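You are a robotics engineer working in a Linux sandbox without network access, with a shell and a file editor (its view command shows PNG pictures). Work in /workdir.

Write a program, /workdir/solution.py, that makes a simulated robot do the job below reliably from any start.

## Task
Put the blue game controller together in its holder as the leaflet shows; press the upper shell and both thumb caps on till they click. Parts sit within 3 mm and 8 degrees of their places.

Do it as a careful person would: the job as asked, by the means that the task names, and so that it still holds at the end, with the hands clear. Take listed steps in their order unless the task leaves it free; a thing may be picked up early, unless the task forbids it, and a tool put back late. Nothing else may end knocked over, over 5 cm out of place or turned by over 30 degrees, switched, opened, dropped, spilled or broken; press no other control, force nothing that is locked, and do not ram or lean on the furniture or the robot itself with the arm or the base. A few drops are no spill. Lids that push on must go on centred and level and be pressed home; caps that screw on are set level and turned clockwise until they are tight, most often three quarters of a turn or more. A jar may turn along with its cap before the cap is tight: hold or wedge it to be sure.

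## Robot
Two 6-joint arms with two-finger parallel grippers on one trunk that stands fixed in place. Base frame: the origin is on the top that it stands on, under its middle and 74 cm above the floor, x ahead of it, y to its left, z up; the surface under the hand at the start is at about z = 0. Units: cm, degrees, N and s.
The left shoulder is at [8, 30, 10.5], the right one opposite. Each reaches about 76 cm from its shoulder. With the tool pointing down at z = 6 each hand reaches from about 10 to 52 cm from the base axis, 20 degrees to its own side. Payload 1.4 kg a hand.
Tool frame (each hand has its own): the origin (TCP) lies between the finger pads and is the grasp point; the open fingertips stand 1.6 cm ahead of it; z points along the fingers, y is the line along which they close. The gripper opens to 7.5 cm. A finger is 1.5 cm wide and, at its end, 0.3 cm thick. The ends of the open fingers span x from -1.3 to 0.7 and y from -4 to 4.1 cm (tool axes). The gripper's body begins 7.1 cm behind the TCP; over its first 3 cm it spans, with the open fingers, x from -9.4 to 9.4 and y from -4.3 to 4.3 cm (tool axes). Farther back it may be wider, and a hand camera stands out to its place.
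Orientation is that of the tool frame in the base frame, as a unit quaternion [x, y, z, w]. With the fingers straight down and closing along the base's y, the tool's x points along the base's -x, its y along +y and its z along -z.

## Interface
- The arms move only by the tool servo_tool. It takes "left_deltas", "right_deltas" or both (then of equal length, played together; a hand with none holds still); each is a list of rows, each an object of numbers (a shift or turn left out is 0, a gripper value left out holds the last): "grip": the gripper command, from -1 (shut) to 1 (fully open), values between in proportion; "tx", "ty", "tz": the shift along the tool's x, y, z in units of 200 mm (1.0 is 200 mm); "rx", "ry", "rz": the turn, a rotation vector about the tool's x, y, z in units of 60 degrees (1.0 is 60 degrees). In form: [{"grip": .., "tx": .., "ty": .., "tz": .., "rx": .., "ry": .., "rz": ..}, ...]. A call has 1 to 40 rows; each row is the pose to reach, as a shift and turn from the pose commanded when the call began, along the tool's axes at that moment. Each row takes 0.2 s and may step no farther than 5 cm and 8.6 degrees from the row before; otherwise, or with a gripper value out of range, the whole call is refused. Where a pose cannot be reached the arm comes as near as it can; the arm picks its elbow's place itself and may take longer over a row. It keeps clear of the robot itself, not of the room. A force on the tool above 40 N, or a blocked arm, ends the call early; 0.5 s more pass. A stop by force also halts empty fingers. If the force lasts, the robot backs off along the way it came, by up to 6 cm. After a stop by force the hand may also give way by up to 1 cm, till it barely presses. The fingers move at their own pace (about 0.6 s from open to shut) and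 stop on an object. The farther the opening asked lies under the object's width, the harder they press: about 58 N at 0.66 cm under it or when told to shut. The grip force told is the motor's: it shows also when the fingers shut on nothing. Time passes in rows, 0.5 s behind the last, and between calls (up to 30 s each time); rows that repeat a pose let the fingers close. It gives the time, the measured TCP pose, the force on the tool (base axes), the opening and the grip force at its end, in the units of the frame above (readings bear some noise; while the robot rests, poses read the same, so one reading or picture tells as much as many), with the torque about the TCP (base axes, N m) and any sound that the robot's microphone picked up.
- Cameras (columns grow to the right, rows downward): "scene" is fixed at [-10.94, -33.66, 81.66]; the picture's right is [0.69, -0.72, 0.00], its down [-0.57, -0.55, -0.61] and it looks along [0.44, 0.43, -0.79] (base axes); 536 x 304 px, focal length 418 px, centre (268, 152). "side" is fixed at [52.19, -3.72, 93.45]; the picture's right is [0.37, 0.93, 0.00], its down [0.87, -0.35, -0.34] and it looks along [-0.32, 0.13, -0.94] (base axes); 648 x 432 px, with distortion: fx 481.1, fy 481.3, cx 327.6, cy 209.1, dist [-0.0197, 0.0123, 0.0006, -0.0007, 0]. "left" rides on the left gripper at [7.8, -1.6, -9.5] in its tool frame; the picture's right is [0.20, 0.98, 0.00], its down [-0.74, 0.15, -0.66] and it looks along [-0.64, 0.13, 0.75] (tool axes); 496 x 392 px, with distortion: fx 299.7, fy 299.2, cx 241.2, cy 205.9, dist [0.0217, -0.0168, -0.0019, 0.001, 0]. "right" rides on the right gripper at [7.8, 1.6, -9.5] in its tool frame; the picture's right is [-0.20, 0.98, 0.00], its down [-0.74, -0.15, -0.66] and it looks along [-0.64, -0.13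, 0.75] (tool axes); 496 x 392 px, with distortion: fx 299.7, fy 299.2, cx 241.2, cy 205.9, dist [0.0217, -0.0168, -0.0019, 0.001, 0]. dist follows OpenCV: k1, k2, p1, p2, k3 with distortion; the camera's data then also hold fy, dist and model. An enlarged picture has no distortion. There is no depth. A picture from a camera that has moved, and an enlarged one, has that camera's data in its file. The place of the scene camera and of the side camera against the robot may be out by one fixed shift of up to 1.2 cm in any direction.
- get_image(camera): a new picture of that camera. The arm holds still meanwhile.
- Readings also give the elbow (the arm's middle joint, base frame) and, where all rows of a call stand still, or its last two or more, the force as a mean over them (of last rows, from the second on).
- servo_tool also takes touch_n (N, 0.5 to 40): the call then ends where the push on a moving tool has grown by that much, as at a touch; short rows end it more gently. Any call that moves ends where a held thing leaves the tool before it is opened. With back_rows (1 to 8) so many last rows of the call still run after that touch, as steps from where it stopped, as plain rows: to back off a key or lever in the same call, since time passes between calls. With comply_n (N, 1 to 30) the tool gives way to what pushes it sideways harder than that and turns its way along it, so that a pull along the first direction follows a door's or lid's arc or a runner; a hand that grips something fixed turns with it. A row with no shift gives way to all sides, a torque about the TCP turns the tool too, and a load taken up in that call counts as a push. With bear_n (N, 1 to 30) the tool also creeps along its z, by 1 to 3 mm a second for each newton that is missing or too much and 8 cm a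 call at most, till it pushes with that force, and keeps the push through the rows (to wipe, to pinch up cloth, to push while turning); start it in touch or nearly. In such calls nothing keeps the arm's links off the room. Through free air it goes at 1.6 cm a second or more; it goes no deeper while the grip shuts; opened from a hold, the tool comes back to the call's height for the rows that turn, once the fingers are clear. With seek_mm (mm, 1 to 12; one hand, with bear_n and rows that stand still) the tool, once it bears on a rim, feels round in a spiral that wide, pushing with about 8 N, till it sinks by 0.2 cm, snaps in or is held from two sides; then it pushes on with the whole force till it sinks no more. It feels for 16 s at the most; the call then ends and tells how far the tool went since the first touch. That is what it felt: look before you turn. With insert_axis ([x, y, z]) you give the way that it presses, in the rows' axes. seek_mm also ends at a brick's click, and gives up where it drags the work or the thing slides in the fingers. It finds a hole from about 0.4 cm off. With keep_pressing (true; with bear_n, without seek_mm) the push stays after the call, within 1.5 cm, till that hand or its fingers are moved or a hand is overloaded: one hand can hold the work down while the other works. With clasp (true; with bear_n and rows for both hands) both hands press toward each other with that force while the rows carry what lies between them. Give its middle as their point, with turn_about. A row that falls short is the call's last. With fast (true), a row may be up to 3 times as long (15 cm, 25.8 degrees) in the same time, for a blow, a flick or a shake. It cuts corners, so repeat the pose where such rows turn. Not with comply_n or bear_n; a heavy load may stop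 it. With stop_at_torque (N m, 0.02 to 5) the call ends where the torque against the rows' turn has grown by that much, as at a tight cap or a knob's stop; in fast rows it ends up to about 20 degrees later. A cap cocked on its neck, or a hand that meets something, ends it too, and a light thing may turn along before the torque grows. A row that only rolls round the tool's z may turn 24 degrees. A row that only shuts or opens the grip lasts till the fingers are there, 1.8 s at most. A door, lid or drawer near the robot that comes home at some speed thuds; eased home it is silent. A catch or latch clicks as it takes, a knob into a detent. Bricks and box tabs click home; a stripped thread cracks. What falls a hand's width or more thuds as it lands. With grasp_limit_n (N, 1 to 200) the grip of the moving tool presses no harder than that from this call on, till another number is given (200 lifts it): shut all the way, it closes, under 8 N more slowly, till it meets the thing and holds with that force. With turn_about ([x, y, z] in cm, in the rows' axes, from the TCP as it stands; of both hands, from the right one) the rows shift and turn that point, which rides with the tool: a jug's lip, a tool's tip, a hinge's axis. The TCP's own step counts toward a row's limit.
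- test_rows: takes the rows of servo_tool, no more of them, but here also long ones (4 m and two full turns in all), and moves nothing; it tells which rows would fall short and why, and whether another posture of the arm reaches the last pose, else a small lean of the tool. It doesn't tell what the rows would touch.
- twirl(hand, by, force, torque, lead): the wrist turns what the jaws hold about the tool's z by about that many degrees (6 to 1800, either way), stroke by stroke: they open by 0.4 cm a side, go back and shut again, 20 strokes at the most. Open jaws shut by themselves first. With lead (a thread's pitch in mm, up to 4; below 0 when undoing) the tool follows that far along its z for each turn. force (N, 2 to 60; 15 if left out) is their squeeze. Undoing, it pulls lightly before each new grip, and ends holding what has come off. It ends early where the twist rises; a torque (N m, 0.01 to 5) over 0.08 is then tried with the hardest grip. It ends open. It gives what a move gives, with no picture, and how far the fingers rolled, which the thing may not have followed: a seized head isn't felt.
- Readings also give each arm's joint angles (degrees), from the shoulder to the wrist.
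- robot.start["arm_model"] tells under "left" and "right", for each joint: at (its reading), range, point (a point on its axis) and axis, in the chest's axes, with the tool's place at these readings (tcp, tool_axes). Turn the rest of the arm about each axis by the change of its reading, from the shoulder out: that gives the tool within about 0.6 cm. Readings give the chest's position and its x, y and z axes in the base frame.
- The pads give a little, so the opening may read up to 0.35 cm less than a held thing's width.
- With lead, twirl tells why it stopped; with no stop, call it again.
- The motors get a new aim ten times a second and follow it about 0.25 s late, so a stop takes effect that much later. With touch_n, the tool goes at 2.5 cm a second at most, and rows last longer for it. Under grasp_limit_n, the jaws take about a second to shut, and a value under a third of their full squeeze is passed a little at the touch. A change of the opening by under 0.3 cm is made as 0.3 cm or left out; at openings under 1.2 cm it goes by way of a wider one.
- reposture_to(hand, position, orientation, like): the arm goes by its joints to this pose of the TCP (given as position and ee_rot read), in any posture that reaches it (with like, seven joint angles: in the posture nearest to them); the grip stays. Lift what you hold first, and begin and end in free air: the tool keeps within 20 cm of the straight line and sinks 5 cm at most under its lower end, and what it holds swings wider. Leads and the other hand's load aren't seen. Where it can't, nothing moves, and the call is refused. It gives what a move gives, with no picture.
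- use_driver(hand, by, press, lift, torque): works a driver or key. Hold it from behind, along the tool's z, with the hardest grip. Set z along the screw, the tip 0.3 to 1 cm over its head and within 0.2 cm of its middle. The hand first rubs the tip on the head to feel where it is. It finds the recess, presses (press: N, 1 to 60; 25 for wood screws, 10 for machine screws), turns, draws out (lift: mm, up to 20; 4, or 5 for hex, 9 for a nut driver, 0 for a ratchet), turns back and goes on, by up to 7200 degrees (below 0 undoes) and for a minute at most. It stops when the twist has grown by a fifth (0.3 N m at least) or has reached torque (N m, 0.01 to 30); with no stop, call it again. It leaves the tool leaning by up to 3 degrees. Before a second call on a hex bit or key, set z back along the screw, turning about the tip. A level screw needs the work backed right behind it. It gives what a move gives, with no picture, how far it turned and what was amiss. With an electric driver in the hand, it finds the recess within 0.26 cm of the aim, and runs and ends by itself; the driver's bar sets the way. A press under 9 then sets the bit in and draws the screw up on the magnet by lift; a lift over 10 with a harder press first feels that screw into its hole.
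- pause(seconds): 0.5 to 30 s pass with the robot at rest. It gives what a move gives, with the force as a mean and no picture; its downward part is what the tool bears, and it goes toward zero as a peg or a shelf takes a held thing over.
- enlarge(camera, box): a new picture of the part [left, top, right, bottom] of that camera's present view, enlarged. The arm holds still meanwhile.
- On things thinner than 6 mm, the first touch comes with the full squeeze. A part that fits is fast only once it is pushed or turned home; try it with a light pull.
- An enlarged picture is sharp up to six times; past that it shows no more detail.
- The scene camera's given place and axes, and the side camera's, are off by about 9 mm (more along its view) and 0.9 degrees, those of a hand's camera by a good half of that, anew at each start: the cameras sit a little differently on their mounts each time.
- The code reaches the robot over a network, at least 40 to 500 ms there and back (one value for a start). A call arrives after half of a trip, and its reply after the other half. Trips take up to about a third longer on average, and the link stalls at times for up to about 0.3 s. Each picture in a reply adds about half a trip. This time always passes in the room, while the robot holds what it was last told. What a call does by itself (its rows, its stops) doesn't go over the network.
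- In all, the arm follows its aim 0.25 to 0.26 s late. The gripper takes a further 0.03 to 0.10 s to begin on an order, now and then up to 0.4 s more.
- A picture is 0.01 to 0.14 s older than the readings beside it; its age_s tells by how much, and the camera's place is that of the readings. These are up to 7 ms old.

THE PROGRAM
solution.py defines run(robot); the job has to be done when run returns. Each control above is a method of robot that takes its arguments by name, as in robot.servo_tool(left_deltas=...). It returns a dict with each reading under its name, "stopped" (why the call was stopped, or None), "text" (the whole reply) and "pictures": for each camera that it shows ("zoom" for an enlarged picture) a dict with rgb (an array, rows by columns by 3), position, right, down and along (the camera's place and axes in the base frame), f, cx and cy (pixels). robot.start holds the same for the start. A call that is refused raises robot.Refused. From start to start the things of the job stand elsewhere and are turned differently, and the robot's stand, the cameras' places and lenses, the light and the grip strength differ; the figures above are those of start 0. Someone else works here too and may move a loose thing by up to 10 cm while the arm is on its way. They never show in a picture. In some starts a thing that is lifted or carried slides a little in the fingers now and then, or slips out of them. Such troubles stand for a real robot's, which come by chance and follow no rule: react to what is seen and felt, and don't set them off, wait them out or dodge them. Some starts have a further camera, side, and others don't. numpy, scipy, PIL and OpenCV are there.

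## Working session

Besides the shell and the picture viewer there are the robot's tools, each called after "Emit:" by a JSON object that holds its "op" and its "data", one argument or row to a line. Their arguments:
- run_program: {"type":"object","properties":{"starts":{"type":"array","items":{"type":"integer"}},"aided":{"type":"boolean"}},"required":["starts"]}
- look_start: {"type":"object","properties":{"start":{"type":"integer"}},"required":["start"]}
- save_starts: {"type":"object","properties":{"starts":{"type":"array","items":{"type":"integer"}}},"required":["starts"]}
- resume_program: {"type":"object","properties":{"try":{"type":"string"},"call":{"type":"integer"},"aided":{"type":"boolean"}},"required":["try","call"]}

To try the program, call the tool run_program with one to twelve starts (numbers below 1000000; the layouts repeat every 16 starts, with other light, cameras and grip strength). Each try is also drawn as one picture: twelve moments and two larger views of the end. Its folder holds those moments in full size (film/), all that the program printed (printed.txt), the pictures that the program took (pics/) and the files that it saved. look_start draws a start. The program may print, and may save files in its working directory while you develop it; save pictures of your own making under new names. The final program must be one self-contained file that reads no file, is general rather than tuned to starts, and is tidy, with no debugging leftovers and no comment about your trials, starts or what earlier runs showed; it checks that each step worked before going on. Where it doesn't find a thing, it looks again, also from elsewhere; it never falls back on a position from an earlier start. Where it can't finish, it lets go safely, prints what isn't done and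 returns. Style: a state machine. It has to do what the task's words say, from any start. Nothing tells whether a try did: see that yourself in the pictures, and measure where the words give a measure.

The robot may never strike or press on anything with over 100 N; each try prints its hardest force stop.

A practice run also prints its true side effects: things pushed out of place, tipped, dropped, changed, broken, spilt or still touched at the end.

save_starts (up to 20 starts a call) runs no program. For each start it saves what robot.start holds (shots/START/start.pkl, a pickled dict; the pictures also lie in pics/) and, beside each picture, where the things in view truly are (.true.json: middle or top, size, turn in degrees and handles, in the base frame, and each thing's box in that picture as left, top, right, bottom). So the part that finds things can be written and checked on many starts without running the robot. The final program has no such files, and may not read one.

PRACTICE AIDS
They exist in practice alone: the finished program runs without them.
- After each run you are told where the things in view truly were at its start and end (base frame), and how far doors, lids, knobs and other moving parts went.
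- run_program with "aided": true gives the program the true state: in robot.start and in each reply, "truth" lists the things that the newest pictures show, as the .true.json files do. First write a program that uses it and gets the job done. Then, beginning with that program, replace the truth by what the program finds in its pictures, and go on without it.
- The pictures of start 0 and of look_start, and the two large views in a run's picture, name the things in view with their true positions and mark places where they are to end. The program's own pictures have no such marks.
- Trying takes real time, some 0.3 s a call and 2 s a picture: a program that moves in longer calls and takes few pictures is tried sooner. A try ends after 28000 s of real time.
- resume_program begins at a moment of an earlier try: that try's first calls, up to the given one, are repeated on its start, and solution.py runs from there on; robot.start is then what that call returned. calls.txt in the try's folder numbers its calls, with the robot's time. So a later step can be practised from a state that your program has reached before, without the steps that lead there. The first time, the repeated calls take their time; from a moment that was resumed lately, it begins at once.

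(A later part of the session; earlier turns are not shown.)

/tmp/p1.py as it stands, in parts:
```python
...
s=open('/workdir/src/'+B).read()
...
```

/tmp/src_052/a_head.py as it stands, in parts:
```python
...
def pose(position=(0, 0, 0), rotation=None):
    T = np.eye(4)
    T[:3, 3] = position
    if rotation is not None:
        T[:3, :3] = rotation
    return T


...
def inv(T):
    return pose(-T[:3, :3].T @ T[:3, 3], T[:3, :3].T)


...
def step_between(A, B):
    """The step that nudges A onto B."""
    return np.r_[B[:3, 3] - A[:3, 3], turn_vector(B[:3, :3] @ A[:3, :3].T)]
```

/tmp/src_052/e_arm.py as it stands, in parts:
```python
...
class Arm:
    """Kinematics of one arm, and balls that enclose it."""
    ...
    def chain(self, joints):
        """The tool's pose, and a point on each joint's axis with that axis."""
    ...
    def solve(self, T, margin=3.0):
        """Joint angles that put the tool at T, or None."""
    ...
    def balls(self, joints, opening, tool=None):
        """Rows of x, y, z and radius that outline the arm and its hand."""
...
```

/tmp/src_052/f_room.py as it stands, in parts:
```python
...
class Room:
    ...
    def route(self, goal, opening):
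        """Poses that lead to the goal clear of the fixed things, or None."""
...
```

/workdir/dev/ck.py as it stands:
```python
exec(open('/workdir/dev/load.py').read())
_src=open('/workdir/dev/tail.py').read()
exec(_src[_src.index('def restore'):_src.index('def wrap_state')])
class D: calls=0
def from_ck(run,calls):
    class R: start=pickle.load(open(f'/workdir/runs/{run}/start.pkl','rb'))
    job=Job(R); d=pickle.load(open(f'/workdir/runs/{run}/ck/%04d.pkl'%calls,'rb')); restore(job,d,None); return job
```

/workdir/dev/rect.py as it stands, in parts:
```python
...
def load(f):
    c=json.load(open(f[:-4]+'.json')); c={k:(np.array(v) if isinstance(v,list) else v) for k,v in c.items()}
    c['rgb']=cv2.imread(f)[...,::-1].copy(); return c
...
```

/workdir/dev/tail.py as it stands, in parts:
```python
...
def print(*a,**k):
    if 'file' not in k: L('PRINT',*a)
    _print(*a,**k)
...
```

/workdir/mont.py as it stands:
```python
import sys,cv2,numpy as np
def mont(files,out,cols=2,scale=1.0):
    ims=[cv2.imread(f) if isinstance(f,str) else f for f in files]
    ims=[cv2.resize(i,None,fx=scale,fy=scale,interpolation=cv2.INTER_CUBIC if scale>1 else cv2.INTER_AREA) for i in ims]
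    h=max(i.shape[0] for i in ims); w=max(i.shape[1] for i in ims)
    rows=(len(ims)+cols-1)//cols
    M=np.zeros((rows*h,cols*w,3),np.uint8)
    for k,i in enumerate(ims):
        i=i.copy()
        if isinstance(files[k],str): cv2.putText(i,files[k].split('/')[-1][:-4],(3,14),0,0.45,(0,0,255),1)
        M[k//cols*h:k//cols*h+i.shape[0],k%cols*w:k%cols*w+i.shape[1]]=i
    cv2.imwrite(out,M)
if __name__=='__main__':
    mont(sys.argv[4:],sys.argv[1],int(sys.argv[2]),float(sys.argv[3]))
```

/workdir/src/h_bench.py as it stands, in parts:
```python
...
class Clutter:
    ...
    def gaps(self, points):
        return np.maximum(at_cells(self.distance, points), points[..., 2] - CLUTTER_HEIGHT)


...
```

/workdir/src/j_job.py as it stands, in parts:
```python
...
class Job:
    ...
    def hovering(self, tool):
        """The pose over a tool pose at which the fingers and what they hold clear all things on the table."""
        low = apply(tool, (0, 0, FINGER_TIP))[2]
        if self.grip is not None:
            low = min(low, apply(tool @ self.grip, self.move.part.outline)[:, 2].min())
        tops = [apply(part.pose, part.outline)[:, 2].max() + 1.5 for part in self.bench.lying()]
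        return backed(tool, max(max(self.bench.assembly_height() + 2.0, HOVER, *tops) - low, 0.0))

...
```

```bash
cd /workdir; cut -c1-190 runs/053_start122/log.txt | head -90
```

```text
[555 381s] == review left thumb cap (t 0)
[560 384s]    #1 anchor_at_guides assembly score 0.46 n 459 at [37.04 12.46  0.45] yaw -90.5 tilt 1.5 moved [ 0.26  0.09  0.45  1.42 -0.5  -0.05] 
[560 385s]    #2 anchor_at_guides assembly score 0.46 n 412 at [37.06 12.62  0.19] yaw -90.5 tilt 1.1 moved [-0.16 -0.12  0.19  1.03 -0.47 -0.07] 
[560 385s]    #3 anchor_at_guides assembly score 0.61 n 573 at [36.92 12.07  1.34] yaw -90.5 tilt 0.2 moved [-0.14 -0.11  0.34  0.09 -0.15 -0.12] 
[560 387s]    #4 examine lower shell score 0.74 n 521 at [36.83 12.42  0.58] yaw -90.1 tilt 0.5 moved [ 0.06  0.05 -0.02  0.41  0.21  0.32] 
[560 387s]   reckoned off [ 0.06  0.04 -0.02] shift [-0.   -0.    0.01]
[560 387s] == next_part left thumb cap (t 0)
[560 387s] == plan left thumb cap (t 0)
[560 387s]   move left left thumb cap cost 0.0 (60, 2.0, [0.0, 0.0]) open 3.6 tool yaw -45 tilt 0 from [25.06  7.48  0.  ] tilt 0 spot None  
[560 387s] == approach left thumb cap (t 0)
[563 393s]    #5 locate left thumb cap score 0.66 n 136 at [25.08  8.2   1.24] yaw 128.9 tilt 177.6 moved [ 0.15 -0.11 -0.46  1.05  2.19 -0.  ] left
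[564 398s]   move left left thumb cap cost 2.2 (0, np.float64(2.02), [0.0, 0.0]) open 3.6 tool yaw -60 tilt 43 from [25.09  7.83  1.74] tilt 178 spot (array([20.39,  3.22]), -178, 105)  
[564 398s] == approach left thumb cap (t 0)
[565 400s]   STOP stopped in row 7 (left hand): the arm was blocked (forearm on something outside); the commanded pose is now the measured one
[565 400s]   SAYS ['the left forearm leant on something, up to 20 N', 'stopped in row 7 (left hand): the arm was blocked (forearm on something outside); the commanded pose is now the measure
[565 400s] PRINT left thumb cap: stopped in row 7 (left hand): the arm was blocked (forearm on something outside); the commanded pose is now the measured one
[565 400s] == recover left thumb cap (t 557)
[565 400s] == plan left thumb cap (t 557)
[565 403s]   move right left thumb cap cost 2.9 (0, np.float64(2.03), [0.0, 0.0]) open 3.6 tool yaw 60 tilt 43 from [25.09  7.83  1.74] tilt 178 spot (array([23.19,  2.06]), -153, 107)  
[565 403s] == approach left thumb cap (t 557)
[570 410s]    #7 locate left thumb cap score 0.64 n 133 at [24.29  9.83  2.73] yaw -101.4 tilt 178.9 moved [-1.58 -1.88  0.99 -1.74 -1.35  0.04] right
[571 415s]   move right left thumb cap cost -1.9 (0, np.float64(2.01), [0.0, 0.0]) open 3.6 tool yaw 60 tilt 43 from [24.68  8.84  1.72] tilt 179 spot (array([23.2 ,  2.09]), -151, 106)  AT
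[572 416s] == come_down left thumb cap (t 0)
[574 417s]    #8 come_down left thumb cap score 0.48 n 299 at [24.76  8.96  1.69] yaw -102.2 tilt 179.0 moved [ 0.08  0.11 -0.03  0.09 -0.1  -0.  ] 
[576 418s]    #9 come_down left thumb cap score 0.46 n 294 at [24.82  8.77  1.84] yaw -121.6 tilt 179.1 moved [ 0.06 -0.19  0.13  0.16  0.04 -0.  ] 
[578 419s]    #10 come_down left thumb cap score 0.42 n 291 at [24.9   8.63  1.8 ] yaw -128.1 tilt 179.4 moved [ 0.08 -0.14  0.08  0.15 -0.2  -0.  ] 
[580 420s] == grasp left thumb cap (t 577)
[582 422s]    #11 fit_held assembly score 0.39 n 251 at [24.58  8.02  1.82] yaw -11.0 tilt 178.9 moved [-0.37 -0.57  0.11 -0.81 -0.43  0.01] 
[582 422s]    #12 fit_held assembly score 0.59 n 135 at [24.88  8.41  1.65] yaw -71.3 tilt 154.4 moved [-0.   -0.01  0.    0.1   0.19 -0.1 ] 
[583 424s] == set_aside left thumb cap (t 582)
[587 429s]    #14 fit_held assembly score 0.61 n 141 at [23.64  2.02  7.94] yaw -151.5 tilt 105.8 moved [-0.12  0.12  0.3   0.2   0.13 -0.36] 
[594 434s] == plan left thumb cap (t 593)
[594 434s]   move left left thumb cap cost 2.4 (0, np.float64(2.01), [0.0, 0.0]) open 3.6 tool yaw -30 tilt 43 from [23.16  2.12  1.4 ] tilt 106 spot (array([24.77, 12.1 ]), 120, 33)  
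[594 434s] == approach left thumb cap (t 593)
[599 441s]    #15 locate left thumb cap score 0.67 n 135 at [22.74  2.24  2.04] yaw 77.2 tilt 179.3 moved [-0.69  0.32  0.34  0.51  0.41  0.  ] left
[600 448s]   move left left thumb cap cost -0.1 (0, np.float64(2.01), [0.0, 0.0]) open 3.6 tool yaw -30 tilt 43 from [22.6   2.38  1.71] tilt 179 spot (array([22.5 , 13.32]), -120, 106)  AT
[601 451s] == come_down left thumb cap (t 0)
[603 452s]    #16 come_down left thumb cap score 0.59 n 305 at [22.81  2.42  1.67] yaw 101.5 tilt 179.8 moved [ 0.21  0.04 -0.04 -0.36 -0.22  0.  ] 
[605 453s]    #17 come_down left thumb cap score 0.59 n 297 at [22.63  2.4   1.74] yaw 88.2 tilt 179.8 moved [-0.19 -0.02  0.04 -0.04 -0.07 -0.  ] 
[607 454s]    #18 come_down left thumb cap score 0.46 n 291 at [22.45  2.4   1.78] yaw -41.0 tilt 179.6 moved [-0.17 -0.    0.08  0.27 -0.26 -0.  ] 
[611 455s] == grasp left thumb cap (t 617)
[613 457s]    #19 fit_held assembly score 0.41 n 247 at [21.5   2.81  1.87] yaw -122.1 tilt 179.1 moved [-0.93  0.46  0.17 -0.97  1.02  0.01] 
[613 458s]    #20 fit_held assembly score 0.36 n 137 at [22.2   2.53  1.66] yaw 126.2 tilt 154.8 moved [ 0.    0.01 -0.   -0.84  0.5   0.46] 
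[614 460s]   STOP stopped in row 6 (left hand): the held thing left the tool; the commanded pose is now the measured one
[614 460s]   SAYS ['stopped in row 6 (left hand): the held thing left the tool; the commanded pose is now the measured one']
[614 460s] PRINT left thumb cap: stopped in row 6 (left hand): the held thing left the tool; the commanded pose is now the measured one
[614 460s] == recover left thumb cap (t 622)
[615 460s] PRINT left thumb cap: slipped out of the fingers
[615 460s] == plan left thumb cap (t 623)
[615 460s] == search left thumb cap (t 623)
[620 468s]    #22 sight_holder assembly score 0.73 n 307 at [37.04 12.13  0.17] yaw -90.0 tilt 0.5 moved [-0.14 -0.15  0.17 -0.2  -0.51  0.45] 
[621 469s]    #24 locate left thumb cap score 0.76 n 218 at [ 7.4  -1.08 -0.3 ] yaw 0.0 tilt 0.0 moved [ 0.06 -0.18 -0.3   0.02  0.04  0.  ] left
[621 469s] == plan left thumb cap (t 0)
[621 471s]   move left left thumb cap cost 13.0 (90, 2.0, [0.0, 0.0]) open 3.6 tool yaw 32 tilt 20 from [ 7.4  -1.08  0.  ] tilt 0 spot (array([22.5,  5. ]), 180, 0)  
[621 471s] == approach left thumb cap (t 0)
[624 476s]    #26 locate left thumb cap score 0.72 n 159 at [ 6.92 -0.46  0.09] yaw 0.0 tilt 0.0 moved [-0.03  0.03  0.09  0.    0.01  0.  ] left
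[625 479s]   move left left thumb cap cost 14.1 (90, 2.0, [0.0, 0.0]) open 3.6 tool yaw 32 tilt 20 from [ 7.16 -0.77  0.  ] tilt 0 spot (array([22.5,  5. ]), 180, 0)  AT
[626 480s] == come_down left thumb cap (t 0)
[628 481s]    #28 come_down left thumb cap score 0.74 n 350 at [ 7.1  -0.84  0.05] yaw -60.0 tilt 0.1 moved [-0.06 -0.07  0.05 -0.02  0.09  0.  ] 
[630 482s]    #29 come_down left thumb cap score 0.73 n 343 at [ 7.09 -0.84 -0.01] yaw -60.0 tilt 0.1 moved [-0.02 -0.01 -0.01 -0.03  0.09 -0.  ] 
[632 483s]    #30 come_down left thumb cap score 0.73 n 346 at [ 7.11 -0.89  0.02] yaw -60.0 tilt 0.1 moved [ 0.01 -0.05  0.02 -0.06  0.09  0.  ] 
[636 485s] == grasp left thumb cap (t 647)
[638 487s]    #31 fit_held assembly score 0.37 n 259 at [ 7.08 -0.77 -0.02] yaw -60.3 tilt 14.0 moved [-0.01  0.07  0.    0.08 -0.15 -0.04] 
[638 487s]    #32 fit_held assembly score 0.43 n 200 at [ 7.67 -0.47  0.15] yaw -64.3 tilt 33.1 moved [ 0.01  0.01 -0.01  0.13 -0.31 -0.11] 
[639 489s] == set_aside left thumb cap (t 652)
[643 496s]    #34 fit_held assembly score 0.37 n 243 at [22.51  3.16  6.15] yaw 179.8 tilt 0.3 moved [ 0.02 -0.03 -0.13  0.03  0.11 -0.  ] 
[643 497s]    #35 fit_held assembly score 0.41 n 192 at [22.49  2.48  6.29] yaw 179.5 tilt 30.9 moved [-0.   -0.01 -0.01 -0.34  0.18 -0.1 ] 
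[649 502s] == plan left thumb cap (t 665)
[649 502s]   move left left thumb cap cost -0.9 (60, 2.0, [0.0, 0.0]) open 3.6 tool yaw -90 tilt 0 from [22.5   5.01  0.  ] tilt 0 spot None  AT
[649 502s] == approach left thumb cap (t 665)
[652 504s]    #36 locate left thumb cap score 0.69 n 159 at [21.96  4.91 -0.15] yaw -0.0 tilt 0.0 moved [ 0.06 -0.09 -0.15  0.01  0.   -0.  ] left
[653 505s]   move left left thumb cap cost -2.4 (60, 2.0, [0.0, 0.0]) open 3.6 tool yaw -75 tilt 0 from [22.23  4.96  0.  ] tilt 0 spot None  AT
[654 505s] == come_down left thumb cap (t 0)
[656 506s]    #38 come_down left thumb cap score 0.69 n 347 at [22.25  4.96  0.05] yaw -135.0 tilt 0.1 moved [0.02 0.   0.05 0.07 0.09 0.  ] 
[658 507s]    #39 come_down left thumb cap score 0.53 n 322 at [22.14  4.89  0.07] yaw -135.0 tilt 0.1 moved [-0.12 -0.06  0.07  0.05  0.06 -0.  ] 
[660 508s]    #40 come_down left thumb cap score 0.56 n 318 at [22.19  4.87  0.01] yaw -135.0 tilt 0.1 moved [ 0.05 -0.02  0.01  0.06  0.07 -0.  ] 
[661 509s] == grasp left thumb cap (t 672)
[663 511s]    #41 fit_held assembly score 0.54 n 227 at [22.21  5.02  0.19] yaw -135.0 tilt 1.1 moved [-0.04  0.14  0.19  0.37  0.98 -0.  ] 
[664 512s] == carry left thumb cap (t 676)
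[668 516s]    #42 fit_held assembly score 0.53 n 184 at [38.62 17.33  6.37] yaw -90.5 tilt 0.5 moved [-0.12  0.03  0.16 -0.45  0.15 -0.  ] 
[668 517s]    #43 anchor_at_guides assembly score 0.64 n 670 at [36.94 12.39  0.03] yaw -90.7 tilt 0.7 moved [ 0.17  0.02  0.03  0.33  0.63 -0.3 ] 
[668 517s]   miss [-0.21 -0.03  2.79 -0.82 -0.8   0.22] F [-1.6  0.8 -0.1] grip [-0.    0.05  0.07 -1.06 -0.91  0.  ] err [-0.04  0.08  0.13 -0.67 -1.9   0.76]
[668 517s] == insert left thumb cap (t 0)
[672 521s]    #44 fit_held assembly score 0.50 n 184 at [38.61 17.34  4.6 ] yaw -90.2 tilt 0.2 moved [-0.09  0.02  0.11 -0.04  0.06  0.  ] 
[672 522s]    #45 anchor_at_guides assembly score 0.71 n 549 at [36.79 12.36  0.02] yaw -90.3 tilt 0.2 moved [ 0.02 -0.    0.02 -0.06 -0.18  0.09] 
[672 522s]   miss [ 0.01 -0.04  1.08 -0.12  0.21  0.11] F [ 0.  -0.2  0.9] grip [-0.    0.04  0.07 -1.13 -0.95  0.  ] err [-0.03  0.08  0.11 -0.68 -1.71  0.67]
[675 525s]    #46 fit_held assembly score 0.49 n 191 at [38.61 17.35  4.55] yaw -90.3 tilt 0.3 moved [-0.07  0.02  0.09  0.12 -0.04 -0.  ] 
[675 527s]    #47 fit_held assembly score 0.49 n 188 at [38.6  17.35  4.56] yaw -90.3 tilt 0.3 moved [ 0.01  0.   -0.01  0.03  0.03  0.  ] 
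[675 528s]    #48 anchor_at_guides assembly score 0.72 n 553 at [36.76 12.38 -0.  ] yaw -90.4 tilt 0.0 moved [-0.02  0.01 -0.    0.03 -0.02  0.01] 
[675 528s]   miss [ 0.01 -0.04  1.07 -0.    0.3   0.1 ] F [-0.2 -0.8  0.3] grip [-0.    0.04  0.08 -1.09 -0.83  0.  ] err [-0.    0.08  0.11 -0.72 -1.71  0.66]
```

```bash
cd /workdir; cat src/f_room.py; cat src/i_plan.py
```

```text
# ---------------------------------------------------------------- what is in the way

class Solid:
    """A convex obstacle: the hull of some corners."""

    def __init__(self, corners):
        planes = np.unique(ConvexHull(corners).equations.round(5), axis=0)
        self.normals, self.offsets = planes[:, :3], -planes[:, 3]

    def gaps(self, points):
        return (points @ self.normals.T - self.offsets).max(-1)

    def hides(self, eye, points, margin):
        """Whether the line of sight to each point comes closer than `margin`."""
        outside = self.normals @ eye - self.offsets - margin
        rate = (points - eye) @ self.normals.T
        share = -outside / np.where(np.abs(rate) < 1e-6, 1e-6, rate)
        enters = np.where(rate <= -1e-6, share, 0).max(-1)
        leaves = np.where(rate > -1e-6, share, 1).min(-1)
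        return np.maximum(enters, 0) < np.minimum(leaves, 1)


class Relief:
    """A placed mesh as an obstacle that follows its shape as seen from above."""

    STEP, CORNER, SHAPE = 0.2, np.array([-13.0, -10.0, 0.0]), np.array([131, 101, 36])

    def __init__(self, mesh, T):
        self.to_local = inv(T)
        self.heights = np.full(self.SHAPE[:2], -1.0, np.float32)
        faces = mesh.points[mesh.faces]
        for face in faces[np.argsort(faces[..., 2].max(1))]:
            cv2.fillConvexPoly(self.heights, self.index(face)[:, [1, 0]].copy(), face[:, 2].max())
        outside = self.STEP * np.arange(self.SHAPE[2]) > self.heights[..., None]
        self.distance = self.STEP * (ndimage.distance_transform_edt(outside) - ndimage.distance_transform_edt(~outside))

    def index(self, local):
        return np.clip(np.round((local - self.CORNER) / self.STEP), 0, self.SHAPE - 1).astype(np.int32)

    def gaps(self, points):
        local = apply(self.to_local, points)
        index = self.index(local)
        within, beyond = self.distance[tuple(index.T)], np.linalg.norm(local - self.CORNER - self.STEP * index, axis=1)
        return np.where(beyond < self.STEP, within, np.hypot(within, beyond))

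    def height(self, point):
        """How high a thing rests that lies about a point."""
        around = self.index(apply(self.to_local, point) + np.c_[circle(0.8), np.zeros(20)])
        return max(float(np.median(self.heights[around[:, 0], around[:, 1]])), 0.0)


def block(T, low, high):
    return Solid(apply(T, list(itertools.product(*zip(low, high)))))


def bounds(mesh, T):
    """The box round a placed mesh, drawn down into the table."""
    corners = apply(T, list(itertools.product(*zip(mesh.points.min(0), mesh.points.max(0)))))
    return Solid(np.vstack([corners, corners - (0, 0, 5)]))


def furniture(holder, leaflet):
    """The fixed things of the station, which is laid out round the holder: its leaflet and the next
    station's, the side wall, and the robot's camera pole.  A leaflet that wasn't seen is given more room."""
    def stand(T, margin):
        section = [(-2 - margin, -5), (10.8 - margin, 26.5), (20, 26.5), (20, -5)]
        return Solid(apply(T, [(x, y, z) for x in (-21 - margin, 21 + margin) for y, z in section]))

    own = stand(holder @ flat(0, LEAFLET_SETBACK), 1.0) if leaflet is None else stand(leaflet, 0.0)
    return [own, stand(holder @ flat(62, LEAFLET_SETBACK), 1.0),
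            block(holder, (-60, -99, -9), (-33.5, 99, 150)), block(np.eye(4), (-4.5, -4.5, -9), (4.5, 4.5, 40))]


def lowest_tip(tool, opening):
    return apply(tool, [(x, y * opening / 2, FINGER_TIP) for x in (0.7, -0.44) for y in (1, -1)])[:, 2].min()


def gripper_solids(tool, opening):
    fingers = np.split(apply(tool, finger_mesh(opening).points), 2)
    return [Solid(finger) for finger in fingers] + [block(tool, (-9.4, -6.2, -12), (0.2, 6.2, -6))]


class Room:
    """Judges poses and finds routes for one hand, while the other one waits at home."""

    def __init__(self, hand, other_hand, fixed, loose):
        self.hand, self.arm, self.fixed, self.loose = hand, hand.arm, fixed, loose
        self.other = other_hand.arm.balls(other_hand.home_joints, FULL_OPENING)[::2]
        self.base = Solid([(x, y, z) for x, y in circle(5.0, *self.arm.base, 10) for z in (-5, 18)])

    def gaps(self, joints, tool, opening):
        """The least gaps in cm to the fixed and to the loose things.  The gripper's body is given
        more room from the loose ones than the fingertips, as the hand's tilt is unsure."""
        balls = self.arm.balls(joints, opening, tool)
        centres, radii = balls[:, :3], balls[:, 3]
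        apart = cdist(centres, self.other[:, :3]) - radii[:, None] - self.other[:, 3]
        above = (centres[:, 2] - radii)[radii > 0]
        own_base = (self.base.gaps(centres) - radii)[LINK_BALLS:]
        fixed = [(thing.gaps(centres) - radii).min() for thing in self.fixed]
        sway = np.clip(0.15 * (np.linalg.norm(centres - tool[:3, 3], axis=1) - 5), 0, 1.1)
        loose = [(thing.gaps(centres) - np.maximum(radii, sway)).min() for thing in self.loose]
        return min(apart.min() - 2, above.min() + 1, own_base.min(), *fixed), min([9.0] + loose)

    def cost(self, tool, opening, rise):
        """How awkward it is to come down on a tool pose from `rise` above it; inf if it can't be done."""
        total = 0.0
        for T in (tool, backed(tool, rise)):
            joints = self.arm.solve(T)
            if joints is None:
                return np.inf
            fixed, loose = self.gaps(joints, T, opening)
            if fixed < -0.3 or lowest_tip(T, opening) < 0.1:
                return np.inf
            spare = np.minimum(joints - self.arm.range[:, 0], self.arm.range[:, 1] - joints).min()
            total += (max(3.0 - fixed, 0) ** 3 + 60 * (fixed < 0.3) + 20 * max(0.8 - loose, 0) ** 2
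                      + (max(12 - spare, 0) / 5) ** 2 + (joints[-1] / 120) ** 2 + (max(20 - joints[2], 0) / 5) ** 2)
        return total

    def leg(self, first, second):
        """Poses and joint angles on the way between two (pose, joints) stops, at an even climb."""
        (A, a), (B, b) = first, second
        count = 1
        while True:
            shares = np.arange(count + 1) / count
            joints = [a + share * (b - a) for share in shares]
            poses = [self.arm.chain(q)[0] for q in joints]
            ends = step_between(poses[0], A), step_between(poses[-1], B)
            poses = [nudged(T, ends[0] + share * (ends[1] - ends[0])) for T, share in zip(poses, shares)]
            for T, share in zip(poses, shares):
                T[2, 3] = A[2, 3] + share * (B[2, 3] - A[2, 3])
            steps = [step_between(S, T) for S, T in zip(poses, poses[1:])]
            excess = max(max(norm(s[:3]) / 3.5, norm(s[3:]) / 7.5) for s in steps)
            if excess <= 1:
                return list(zip(poses, joints))[1:]
            count = int(count * excess) + 1

    def detours(self, ends):
        """Lists of poses by way of which the hand may go between two (pose, joints) stops."""
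        height = max(T[2, 3] for T, _ in ends)
        bearings = [self.arm.bearing(T) for T, _ in ends]
        rolls = [joints[-1] for _, joints in ends]
        yield []
        for radius in (34, 28, 40):
            first, last = (self.waypoint(radius, bearing, roll, height) for bearing, roll in zip(bearings, rolls))
            yield from ([first], [last], [first, last])
            for bearing in (np.mean(bearings), -20, -40):
                yield [self.waypoint(radius, bearing, 0, height)]
                yield [first, *(self.waypoint(radius, bearing, roll, height) for roll in rolls), last]
        for distance, direction in itertools.product((5, 10), range(0, 360, 45)):
            first, last = (pose(turn((0, 0, direction))[:, 0] * distance) @ T for T, _ in ends)
            yield from ([first], [last], [first, last])

    def route(self, goal, opening):
        """Poses that lead to the goal clear of the fixed things, or None."""
        ends = [(self.hand.pose, self.hand.joints), (goal, self.arm.solve(goal, margin=0.0))]
        if ends[1][1] is None:
            return None
        wanted = min([1.8] + [self.gaps(joints, T, opening)[0] for T, joints in ends]) - 0.3
        best, widest = None, min(wanted - 0.3, 0.3)
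        for detour in self.detours(ends):
            stops = [ends[0], *((T, self.arm.solve(T, margin=0.0)) for T in detour), ends[1]]
            if any(joints is None for _, joints in stops):
                continue
            way = [step for pair in zip(stops, stops[1:]) for step in self.leg(*pair)]
            gap = min(self.gaps(joints, T, opening)[0] for T, joints in way)
            if gap > widest:
                best, widest = [T for T, _ in way], gap
            if widest >= wanted:
                break
        return best

    def waypoint(self, radius, bearing, roll, height):
        """The tool pointing straight down from a wrist at this radius and bearing."""
        wrist = apply(inv(self.arm.tool), self.arm.points[-1])
        return (flat(*self.arm.base, height, bearing) @ flat(radius, yaw=roll * self.arm.axes[-1, 2])
                @ DOWN @ pose((-wrist[0], -wrist[1], 0)))



# ---------------------------------------------------------------- planning a move

HOVER, RAKE_WAY, TIPPED = 5.5, 9.0, 40
LEANS = (0, 15, -15, 27, -30, 36, 43)
SETTING_DOWN = [DOWN @ pose(rotation=turn((0, -lean, 0))) for lean in range(min(LEANS), max(LEANS) + 1)]


class Move:
    """One handling of a part that lies at `source`.  `grasp` is the tool's pose in the part's frame.

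    The part goes to its seat, unless it has a `spot` on the table to be set down at, turned as in
    `rest`, or is only raked along the table by `pull`.
    """

    def __init__(self, cost, hand, part, hold, grasp, source, opening):
        self.cost, self.hand, self.part, self.hold = cost, hand, part, hold
        self.grasp, self.source, self.opening = grasp, source, opening
        self.rest, self.spot, self.pull = part.upright[0], None, None

    def at_hand(self):
        """Whether the hand already stands over the part as this move needs it."""
        offset = inv(self.source @ self.grasp) @ self.hand.pose
        return norm(offset[:2, 3]) < 3.5 and angle_between(np.eye(4), offset) < 20


class Planner:
    """Chooses how to bring a part to its seat: at once, or by way of a free spot on the table."""

    def __init__(self, bench, part):
        self.bench, self.part = bench, part
        self.rooms = {hand: bench.room(hand, part) for hand in (bench.left, bench.right)}
        free = bench.room(bench.left)
        self.seating = {hold: free.cost(bench.holder @ part.seat @ hold.tool(), hold.width + 1, 2.0)
                        for hold in part.holds}
        self.things = bench.things(part)

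    def priced(self, move):
        tool, middle = move.source @ move.grasp, apply(move.source, [self.part.middle])
        eye = apply(tool, move.hand.mount[:3, 3])
        move.cost += self.rooms[move.hand].cost(tool, move.opening, HOVER) + self.part.misgiving(tool)
        move.cost += 15 * any(thing.gaps(middle) > 0.3 and thing.hides(eye, middle, 0.2) for thing in self.things)
        shutting = [(x, side * width / 2, FINGER_TIP) for x in (0.7, -0.44) for side in (1, -1)
                    for width in np.arange(move.hold.width + 0.2, move.opening, 0.2)]
        move.cost += 30 * any(self.bench.relief.gaps(apply(tool, np.reshape(shutting, (-1, 3)))) < 0)
        move.cost -= min(1 + 1.5 * self.part.approaches, 8) * move.at_hand()
        return move

    def picks(self, hand, sources, hold, lean=0.0, cant=0.0, extra=0.0):
        """The feasible moves that take the part from some poses with a given hold."""
        grasp, moves = hold.tool(lean, cant), []
        for T in sources:
            for slack, risk in ((1.6, 0.0), (0.9, 3.0)):
                opening = min(max(hold.width, 0.8) + slack, FULL_OPENING)
                moves.append(self.priced(Move(extra + risk, hand, self.part, hold, grasp, T, opening)))
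                if moves[-1].cost < extra + 3:
                    break
        return [move for move in moves if move.cost < np.inf]

    def direct(self, source):
        """The best move from a pose to the seat, or None."""
        holds = [hold for hold in self.part.holds if self.seating[hold] < np.inf]
        if self.part.round:
            holds = sorted(holds, key=self.seating.get)[:1]
        hand, sources = self.bench.left, self.part.turned(source)
        moves = [move for hold in holds for move in self.picks(hand, sources, hold, extra=self.seating[hold])]
        return min(moves, key=lambda move: move.cost, default=None)

    def liftings(self, source):
        """Moves that lift the part as it is from a pose."""
        part, moves = self.part, []
        holds = part.holds[:1] if part.round else part.holds + part.spare_holds
        for lean, cant in itertools.chain(zip(LEANS, itertools.repeat(0)), itertools.product((15, -15, 32), (14, -14))):
            awkward = (lean / 18) ** 2 + abs(cant) / 3
            if sum(move.cost < awkward for move in moves) > 1:
                continue
            for hand, hold in itertools.product(self.rooms, holds):
                if not cant or hold.width < 2.3 and not part.broad:
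                    offside = norm(hold.middle) / 4 * (hold not in part.holds) + (hold.width < 0.6)
                    moves += self.picks(hand, part.turned(source), hold, lean, cant, awkward + offside)
        return moves

    def tipped_picks(self, source, hold, lean, rotation, extra):
        """Moves of either hand that take the tipped part and set it down so turned."""
        rest = self.part.resting(rotation)
        moves = [move for hand in self.rooms for move in self.picks(hand, [source], hold, lean, extra=extra)]
        for move in moves:
            move.rest = raised(rest, max(0.25 - lowest_tip(rest @ move.grasp, 0), 0))
        return moves

    def rightings(self, source):
        """Moves that take the tipped part leaning one way, and set it down leaning the other."""
        moves, aim = [], max(tilt_of(source) - 72, 12)
        for hold, lean in itertools.product(self.part.tipped_holds(source), LEANS):
            held = inv(hold.tool(lean))
            way = min((T @ held for T in SETTING_DOWN), key=lambda T: -T[2, 2])
            if tilt_of(way) < tilt_of(source) - 30:
                awkward = max(tilt_of(way) - aim, 0) / 1.5 + (lean / 30) ** 2
                moves += self.tipped_picks(source, hold, lean, way[:3, :3], awkward)
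        return moves

    def tipped_moves(self):
        """Moves that right the part or, where there is little room for that, bring it into the open as it lies."""
        part, source = self.part, self.part.pose
        holds = part.tipped_holds(source) + part.tipped_holds(source, endwise=True)
        moves = [move for hold, lean in itertools.product(holds, LEANS)
                 for move in self.tipped_picks(source, hold, lean, source[:3, :3], 9 + (lean / 18) ** 2)]
        return moves if self.bench.over_holder(apply(source, part.middle), 1.0) else moves + self.rightings(source)

    def rakings(self):
        """Moves that reach behind the part and draw it to where it is easier to lift."""
        part, moves = self.part, []
        elbow_room = self.bench.elbow_room(part, ~self.bench.taken, True)
        leans = [lean for lean in LEANS if lean > 0]
        for hand, yaw, lean, offside in itertools.product(self.rooms, range(0, 360, 10), leans, (0, 0.7, -0.7)):
            behind = turn((0, 0, yaw))[:, 0]
            middle = apply(flat(yaw=yaw), ((part.outline @ behind).max() + 1.0, offside, 0))
            hold, pull = Hold(yaw, 1.5, 0.35, middle[:2]), -RAKE_WAY * part.pose[:3, :3] @ behind
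            way = [apply(pose(share * pull) @ part.pose, part.outline) for share in (0.5, 0.75, 1.0)]
            if at_cells(elbow_room, np.vstack(way)).min() > 0:
                cost = 3 + abs(wrap(yaw, 90)) / 15 + 3 * abs(offside)
                cost += self.rooms[hand].cost(pose(pull) @ part.pose @ hold.tool(lean), hold.width, HOVER)
                moves.append(self.priced(Move(cost, hand, part, hold, hold.tool(lean), part.pose, hold.width)))
                moves[-1].pull = pull
        moves = sorted((move for move in moves if move.cost < np.inf), key=lambda move: move.cost)[:4]
        for move in moves:
            move.cost += min((onward.cost for onward in self.liftings(pose(move.pull) @ part.pose)), default=np.inf)
        return moves

    def spots(self, move, elbow_room):
        """Free places on the table as (awkwardness, x, y), the best first."""
        cells, room = CELLS[::5, ::5], elbow_room[::5, ::5]
        reach = [np.linalg.norm(cells[..., :2] - arm.base, axis=-1) for arm in (move.hand.arm, self.bench.left.arm)]
        way = sum(np.linalg.norm(cells - T[:3, 3], axis=-1) for T in (move.source, self.bench.holder))
        cost = sum(((distance - 30) / 14) ** 2 for distance in reach) + way / 30
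        cost += np.maximum(self.part.size[0] / 2 + 3 - room, 0) / 2
        fits = room > self.part.size[1] / 3 + 0.8
        return sorted(zip(cost[fits], *cells[fits].T[:2]))[:60]

    def onward(self, spot):
        """The best move that takes the part further once it has been set down at a spot, or None."""
        if tilt_of(spot) > TIPPED:
            return min(self.rightings(spot), key=lambda move: move.cost, default=None)
        return self.direct(flat(*apply(spot, self.part.middle)[:2], 0, yaw_of(spot)) @ self.part.upright[0])

    def cost_to(self, move, place):
        """The cost of a move that sets the part down at a place."""
        return move.cost + self.rooms[move.hand].cost(place @ move.rest @ move.grasp, move.opening, HOVER)

    def relay(self, moves, own_place=False):
        """Give one of the moves a free spot, if possible one from which the part is easily taken further."""
        part, best, least = self.part, None, np.inf
        elbow_room = self.bench.elbow_room(part, self.bench.free, own_place)
        for count, (awkward, x, y) in enumerate(self.spots(moves[0], elbow_room)):
            for place in (flat(x, y, 0, yaw) for yaw in range(0, 360, 30)):
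                room = at_cells(elbow_room, apply(place @ moves[0].rest, part.outline)).min()
                base = awkward + max(2.5 - room, 0) ** 2 * 2
                if room < 0.8 or base + moves[0].cost > least - 0.5 - 0.3 * count:
                    continue
                cost, k = min((base + self.cost_to(move, place), k) for k, move in enumerate(moves[:4]))
                if cost < least:
                    onward = self.onward(place @ moves[k].rest)
                    cost += 30 + 2 * self.bench.left.arm.distance(place) if onward is None else onward.cost
                    if cost < least:
                        best, least, spot = moves[k], cost, place @ moves[k].rest
        if best is not None:
            best.spot = spot
        return best

    def choose(self, to_seat):
        """The next move; one that only sets the part down elsewhere, unless it may go `to_seat`."""
        part, tipped = self.part, tilt_of(self.part.pose) > TIPPED
        direct = self.direct(part.pose) if to_seat and not tipped else None
        moves = sorted(self.tipped_moves() if tipped else self.liftings(part.pose), key=lambda move: move.cost)
        least = moves[0].cost if moves else np.inf
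        if direct is not None and direct.cost < least + 5:
            return direct
        flat_on_table = self.bench.lies_flat(part, part.pose, 1.6)
        if least > 10 and part.broad and flat_on_table:
            rake = min(self.rakings(), key=lambda move: move.cost, default=None)
            if rake is not None and rake.cost < least:
                return rake
        return (self.relay(moves, to_seat and flat_on_table) if moves else None) or direct
```

```bash
cd /workdir; ls runs/053_start122 runs/053_start122/pics | head -40; grep -n "" runs/053_start122/calls.txt | sed -n '560,570p' | cut -c1-400; grep -h "leant\|blocked" runs/*/log.txt | grep SAYS | cut -c1-160 | head -20; grep -l "leant\|blocked" runs/*/log.txt
```

```text
runs/053_start122:
calls.txt
ck
f
film
film.png
log.txt
pics
printed.txt
solution.py
start.pkl

runs/053_start122/pics:
606_left.json
606_left.png
607_zoom.json
607_zoom.png
610_zoom.json
610_zoom.png
611_left.json
611_left.png
618_zoom.json
618_zoom.png
619_right.json
619_right.png
622_zoom.json
622_zoom.png
624_zoom.json
624_zoom.png
626_zoom.json
626_zoom.png
630_zoom.json
630_zoom.png
635_right.json
635_right.png
636_zoom.json
636_zoom.png
648_zoom.json
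648_zoom.png
649_left.json
560:560 541.4 s enlarge
561:561 547.5 s servo_tool
562:562 548.8 s servo_tool
563:563 548.8 s enlarge
564:564 550.9 s get_image
565:565 556.7 s servo_tool
566:566 562.4 s servo_tool
567:567 563.2 s servo_tool
568:568 566.1 s servo_tool
569:569 566.9 s servo_tool
570:570 566.9 s enlarge
[522 731s]   SAYS ['the left forearm leant on something, up to 9 N']
[523 732s]   SAYS ['the left forearm leant on something, up to 19 N']
[524 732s]   SAYS ['the left forearm leant on something, up to 34 N', 'stopped in row 2 (left hand): the arm was blocked (forearm on something outside); the com
[538 763s]   SAYS ['the left forearm leant on something, up to 8 N']
[539 763s]   SAYS ['the left forearm leant on something, up to 11 N']
[542 778s]   SAYS ['the left forearm leant on something, up to 7 N']
[1136 2729s]   SAYS ['stopped in row 2 (left hand): the arm was blocked (hand on something outside); the commanded pose is now the measured one']
[565 400s]   SAYS ['the left forearm leant on something, up to 20 N', 'stopped in row 7 (left hand): the arm was blocked (forearm on something outside); the com
runs/037_start16/log.txt
runs/043_start54/log.txt
runs/053_start122/log.txt
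```

```bash
cd /workdir; cat > dev/t22.py <<'EOF'
exec(open('/workdir/dev/ck.py').read())
job=from_ck('053_start122',564); b=job.bench; m=job.move; h=b.left
print('leaflet',step_between(np.eye(4),inv(b.holder)@b.leaflet) if b.leaflet is not None else None, b.holder[:3,3])
room=b.room(h)
goal=job.hovering(m.source@m.grasp)
h.read=h.aim; h.joints=h.arm.solve(h.pose)
print('from',h.pose[:3,3],h.joints,'goal',goal[:3,3],h.arm.solve(goal))
way=room.route(goal,m.opening)
for T in way:
    q=h.arm.solve(T,0); balls=h.arm.balls(q,m.opening,T); _,pts,_=h.arm.chain(q)
    g=[(s.gaps(balls[:,:3])-balls[:,3]) for s in room.fixed]
    print(T[:3,3],q.round(),'elbow',pts[2],'p3',pts[3],'p4',pts[4],[(round(x.min(),1),x.argmin()) for x in g])
d=pickle.load(open('/workdir/runs/053_start122/ck/0565.pkl','rb')); print('stop at',d['left']['aim'][:3,3])
EOF
python3 dev/t22.py; ls runs/053_start122/film; sed -n '/^\[51[0-9] /,/^\[525 /p' runs/037_start16/log.txt | cut -c1-200 | head -20
```

```text
leaflet [-0.22 17.46  0.    0.    0.   -0.59] [36.77 12.36  0.  ]
from [25.08  7.1   8.48] [49.51 15.79 95.76 68.44 90.    4.51] goal [22.19 12.81  7.51] [ 39.92 -37.51 148.63  27.66  76.48 -14.95]
[24.73  8.04  8.35] [ 48.   8. 104.  61.  88.   2.] elbow [ 9.89 25.64 36.65] p3 [26.51  7.09 32.69] p4 [29.65  3.6  25.73] [(np.float64(24.8), np.int64(19)), (np.float64(26.5), np.int64(149)), (np.float64(14.1), np.int64(0)), (np.float64(9.1), np.int64(6))]
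[24.32  8.98  8.21] [ 47.   1. 113.  55.  86.  -1.] elbow [ 7.65 28.23 36.92] p3 [24.67 10.13 32.59] p4 [28.36  6.2  26.16] [(np.float64(25.9), np.int64(19)), (np.float64(29.0), np.int64(149)), (np.float64(13.1), np.int64(0)), (np.float64(8.8), np.int64(7))]
[23.87  9.89  8.07] [ 45.  -7. 121.  48.  84.  -4.] elbow [ 5.25 30.74 36.75] p3 [22.68 13.07 32.24] p4 [26.91  8.79 26.39] [(np.float64(27.1), np.int64(19)), (np.float64(31.4), np.int64(13)), (np.float64(10.8), np.int64(3)), (np.float64(10.1), np.int64(8))]
[23.4  10.75  7.93] [ 44. -14. 128.  42.  82.  -7.] elbow [ 2.75 33.12 36.11] p3 [20.6  15.87 31.62] p4 [25.34 11.3  26.42] [(np.float64(28.1), np.int64(98)), (np.float64(33.1), np.int64(13)), (np.float64(8.4), np.int64(3)), (np.float64(10.2), np.int64(8))]
[22.95 11.53  7.79] [ 43. -22. 135.  37.  80.  -9.] elbow [ 0.2  35.33 35.01] p3 [18.48 18.49 30.73] p4 [23.69 13.69 26.24] [(np.float64(29.2), np.int64(98)), (np.float64(34.6), np.int64(130)), (np.float64(6.2), np.int64(3)), (np.float64(9.4), np.int64(9))]
[22.54 12.22  7.65] [ 41. -30. 142.  32.  78. -12.] elbow [-2.32 37.29 33.46] p3 [16.41 20.85 29.61] p4 [22.05 15.9  25.86] [(np.float64(29.5), np.int64(74)), (np.float64(35.8), np.int64(130)), (np.float64(4.3), np.int64(3)), (np.float64(11.2), np.int64(62))]
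[22.19 12.81  7.51] [ 40. -38. 149.  28.  76. -15.] elbow [-4.8  39.02 31.46] p3 [14.38 22.97 28.23] p4 [20.41 17.94 25.27] [(np.float64(29.8), np.int64(74)), (np.float64(36.8), np.int64(130)), (np.float64(2.5), np.int64(3)), (np.float64(11.2), np.int64(52))]
stop at [21.99 13.03  6.84]
00_0s.png
01_40s.png
02_75s.png
03_98s.png
04_137s.png
05_194s.png
06_274s.png
07_379s.png
08_527s.png
09_617s.png
10_724s.png
11_807s.png
[514 724s]    #216 locate cross key score 0.74 n 224 at [17.41 -1.09  0.67] yaw 179.9 tilt 99.7 moved [ 0.54 -1.67 -0.65 -1.43  1.37 18.61] left
[515 726s] PRINT cross key: no way to fetch the cross key
[515 726s] == recover cross key (t 0)
[521 730s]   truth cross key [16.9, -0.5, 1.2] -92.0 99 [-0.2, 2.6] hand [16.33  6.54  7.5 ] 4.08
[522 731s]   SAYS ['the left forearm leant on something, up to 9 N']
[523 732s]   SAYS ['the left forearm leant on something, up to 19 N']
[523 732s] == plan cross key (t 536)
[523 732s] == search cross key (t 536)
[524 732s]   STOP stopped in row 2 (left hand): the arm was blocked (forearm on something outside); the commanded pose is now the measured one
[524 732s]   SAYS ['the left forearm leant on something, up to 34 N', 'stopped in row 2 (left hand): the arm was blocked (forearm on something outside); the commanded pose is now the measured one']
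[526 742s]    #218 locate cross key score 0.71 n 363 at [17.02 -0.61  0.75] yaw 180.0 tilt 99.5 moved [ 0.43 -1.11 -0.57 -1.3   1.16 18.93] left
[526 742s] == plan cross key (t 0)
[526 744s]   move left cross key cost 9.3 (0, np.float64(2.51), [0.0, 0.0]) open 4.1 tool yaw -91 tilt 43 from [17.02 -0.61  0.75] tilt 99 spot (array([11.83,  7.69]), -59, 26)  AT
[526 744s] == approach cross key (t 0)
[529 754s]    #220 locate cross key score 0.74 n 233 at [16.98 -0.69  0.71] yaw 179.9 tilt 99.7 moved [ 0.28 -1.52 -0.61 -1.59  1.15  8.72] left
[530 757s] PRINT cross key: no way to fetch the cross key
[530 757s] == recover cross key (t 0)
[536 761s]   truth cross key [16.9, -0.5, 1.2] -92.0 99 [-0.2, 2.6] hand [17.17  6.26  7.49] 4.1
[538 763s]   SAYS ['the left forearm leant on something, up to 8 N']
[538 763s] == plan cross key (t 554)
```

View /workdir/runs/053_start122/film.png

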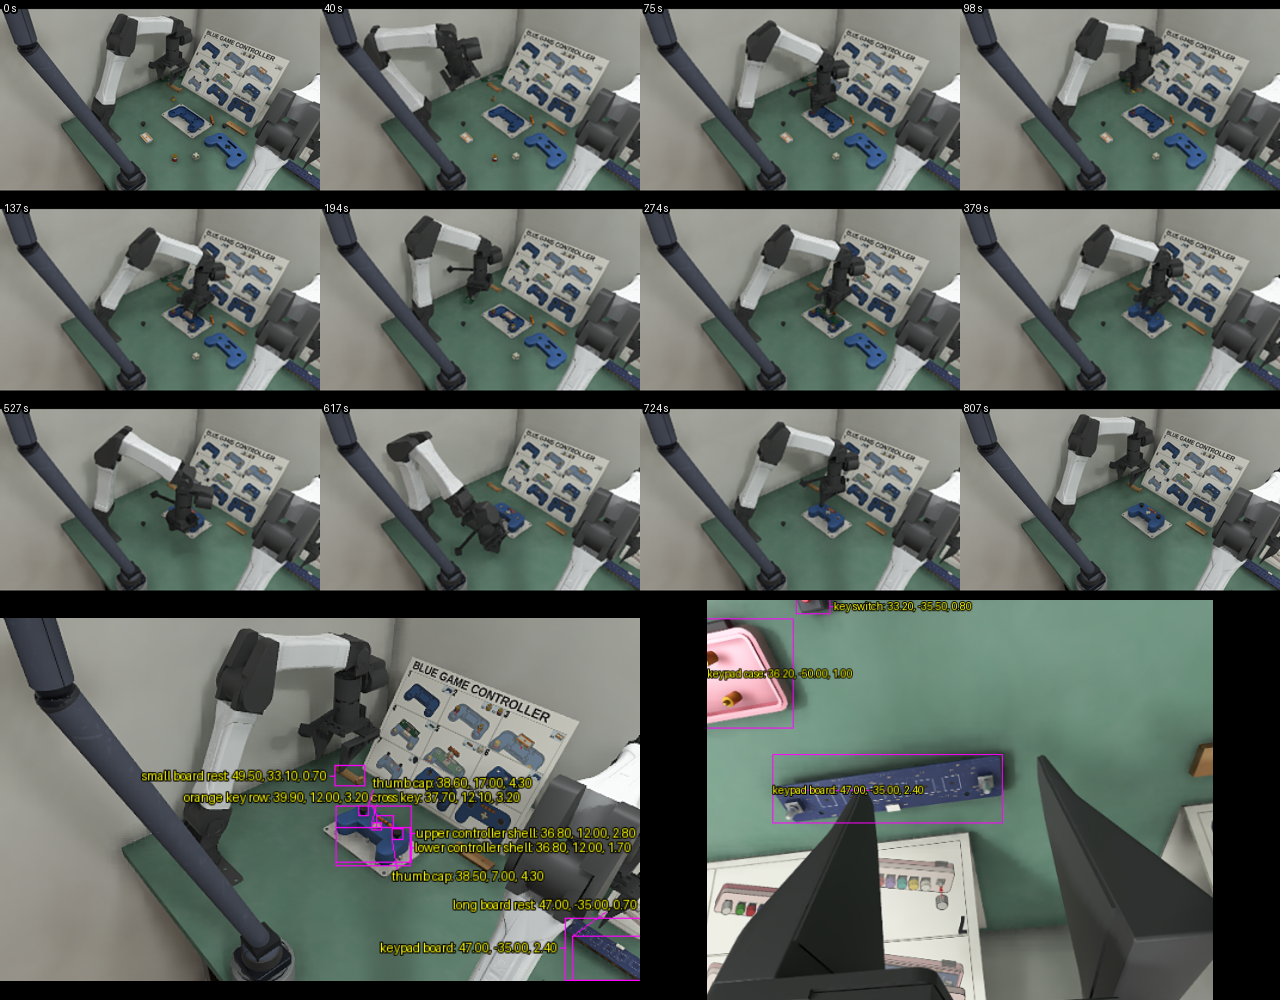

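```bash
cd /workdir; cat > dev/t23.py <<'EOF'
exec(open('/workdir/dev/ck.py').read())
for run,calls in (('037_start16',(515,523,524,530,538)),('053_start122',(565,))):
  for c in calls:
    try: d=pickle.load(open(f'/workdir/runs/{run}/ck/%04d.pkl'%c,'rb'))
    except FileNotFoundError: continue
    st=pickle.load(open(f'/workdir/runs/{run}/start.pkl','rb')); arm=Arm(st,'left')
    q=arm.solve(d['left']['aim'],0)
    if q is None: print(run,c,'none'); continue
    _,pts,_=arm.chain(q); print(run,c,d['state'],q.round(),'elbow',pts[2],'p3',pts[3],'holder',d['holder'][:2,3],'wall gap %.1f'%(d['holder'][1,3]+33.5-pts[2][1]))
EOF
python3 dev/t23.py; cat dev/s1.py; python3 mont.py /tmp/m.png 3 1.0 runs/053_start122/film/01_40s.png runs/053_start122/film/09_617s.png runs/053_start122/film/05_194s.png
```

```text
037_start16 515 recover [ 56. -25. 141.  29.  68. -26.] elbow [ 0.92 37.55 34.46] p3 [14.69 17.1  29.1 ] holder [26.91 12.62] wall gap 8.6
037_start16 523 search [ 51. -31. 138.  41.  65. -31.] elbow [-1.37 39.13 33.06] p3 [14.47 19.52 31.89] holder [26.91 12.62] wall gap 7.0
037_start16 530 recover [ 54. -23. 140.  29.  67. -29.] elbow [ 1.22 36.68 34.85] p3 [15.53 16.7  29.16] holder [26.91 12.62] wall gap 9.4
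037_start16 538 search [ 49. -29. 136.  41.  64. -33.] elbow [-1.03 38.13 33.62] p3 [15.44 19.09 32.08] holder [26.91 12.62] wall gap 8.0
053_start122 565 approach [ 40. -34. 147.  30.  77. -15.] elbow [-3.68 38.13 32.49] p3 [15.37 22.1  28.47] holder [36.77 12.36] wall gap 7.7
exec(open('/workdir/dev/load.py').read())
TN={'red rumble motor':1,'yellow rumble motor':2,'battery pack':3,'controller board':4,'orange key row':5,'cross key':6,'upper controller shell':7}
def setup(st):
    job=Job(FakeRobot(st)); b=job.bench
    b.put_holder(flat(*HOLDER[st],0,-90)); caps=[8,9]
    for t in things(st):
        k=TN.get(t['name'],caps.pop(0) if t['name']=='thumb cap' and caps else None)
        if k is None: 
            c=np.array(t['centre']); loc=apply(inv(flat(*c[:2],0,t['yaw'])),CELLS)
            if t['size'][0]<22 and t['foot_top_z'][0]<2 and 'holder' not in t['name'] and 'lower' not in t['name']:
                b.taken|=(np.abs(loc[...,:2])<np.array(t['size'][:2])/2+0.2).all(-1)
            continue
        p=b.parts[k]; p.pose=flat(*t['centre'][:2],0,t['yaw'])@p.upright[0]
        p.pose=raised(p.pose,t['foot_top_z'][0])
    b.free=~b.taken&b.table
    return job
if __name__=='__main__':
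  for st in map(int,sys.argv[1:]):
    job=setup(st); b=job.bench
    for p in b.parts[1:]:
        if p.pose is None: print(st,p.name,'not listed'); continue
        t0=time.time(); m=Planner(b,p).choose(True)
        if m is None: print(st,p.name,'NO WAY',p.pose[:3,3]); continue
        t=m.source@m.grasp
        if m.spot is not None or m.pull is not None or m.cost>4: print(st,m.hand.name,m.part.name,f'cost {m.cost:.1f}',(m.hold.yaw,round(m.hold.width,2),np.round(m.hold.middle,1).tolist()),'open %.1f'%m.opening,'tool yaw %.0f tilt %.0f'%(yaw_of(t@inv(DOWN)),180-tilt_of(t)),'from',m.source[:3,3],'spot',None if m.spot is None else (m.spot[:2,3],round(yaw_of(m.spot))),'' if m.pull is None else m.pull,'%.1fs'%(time.time()-t0),'on it:',getattr(b.lying_on(p),'name',None))
        p.pose=None; b.set_built(p,True)
```

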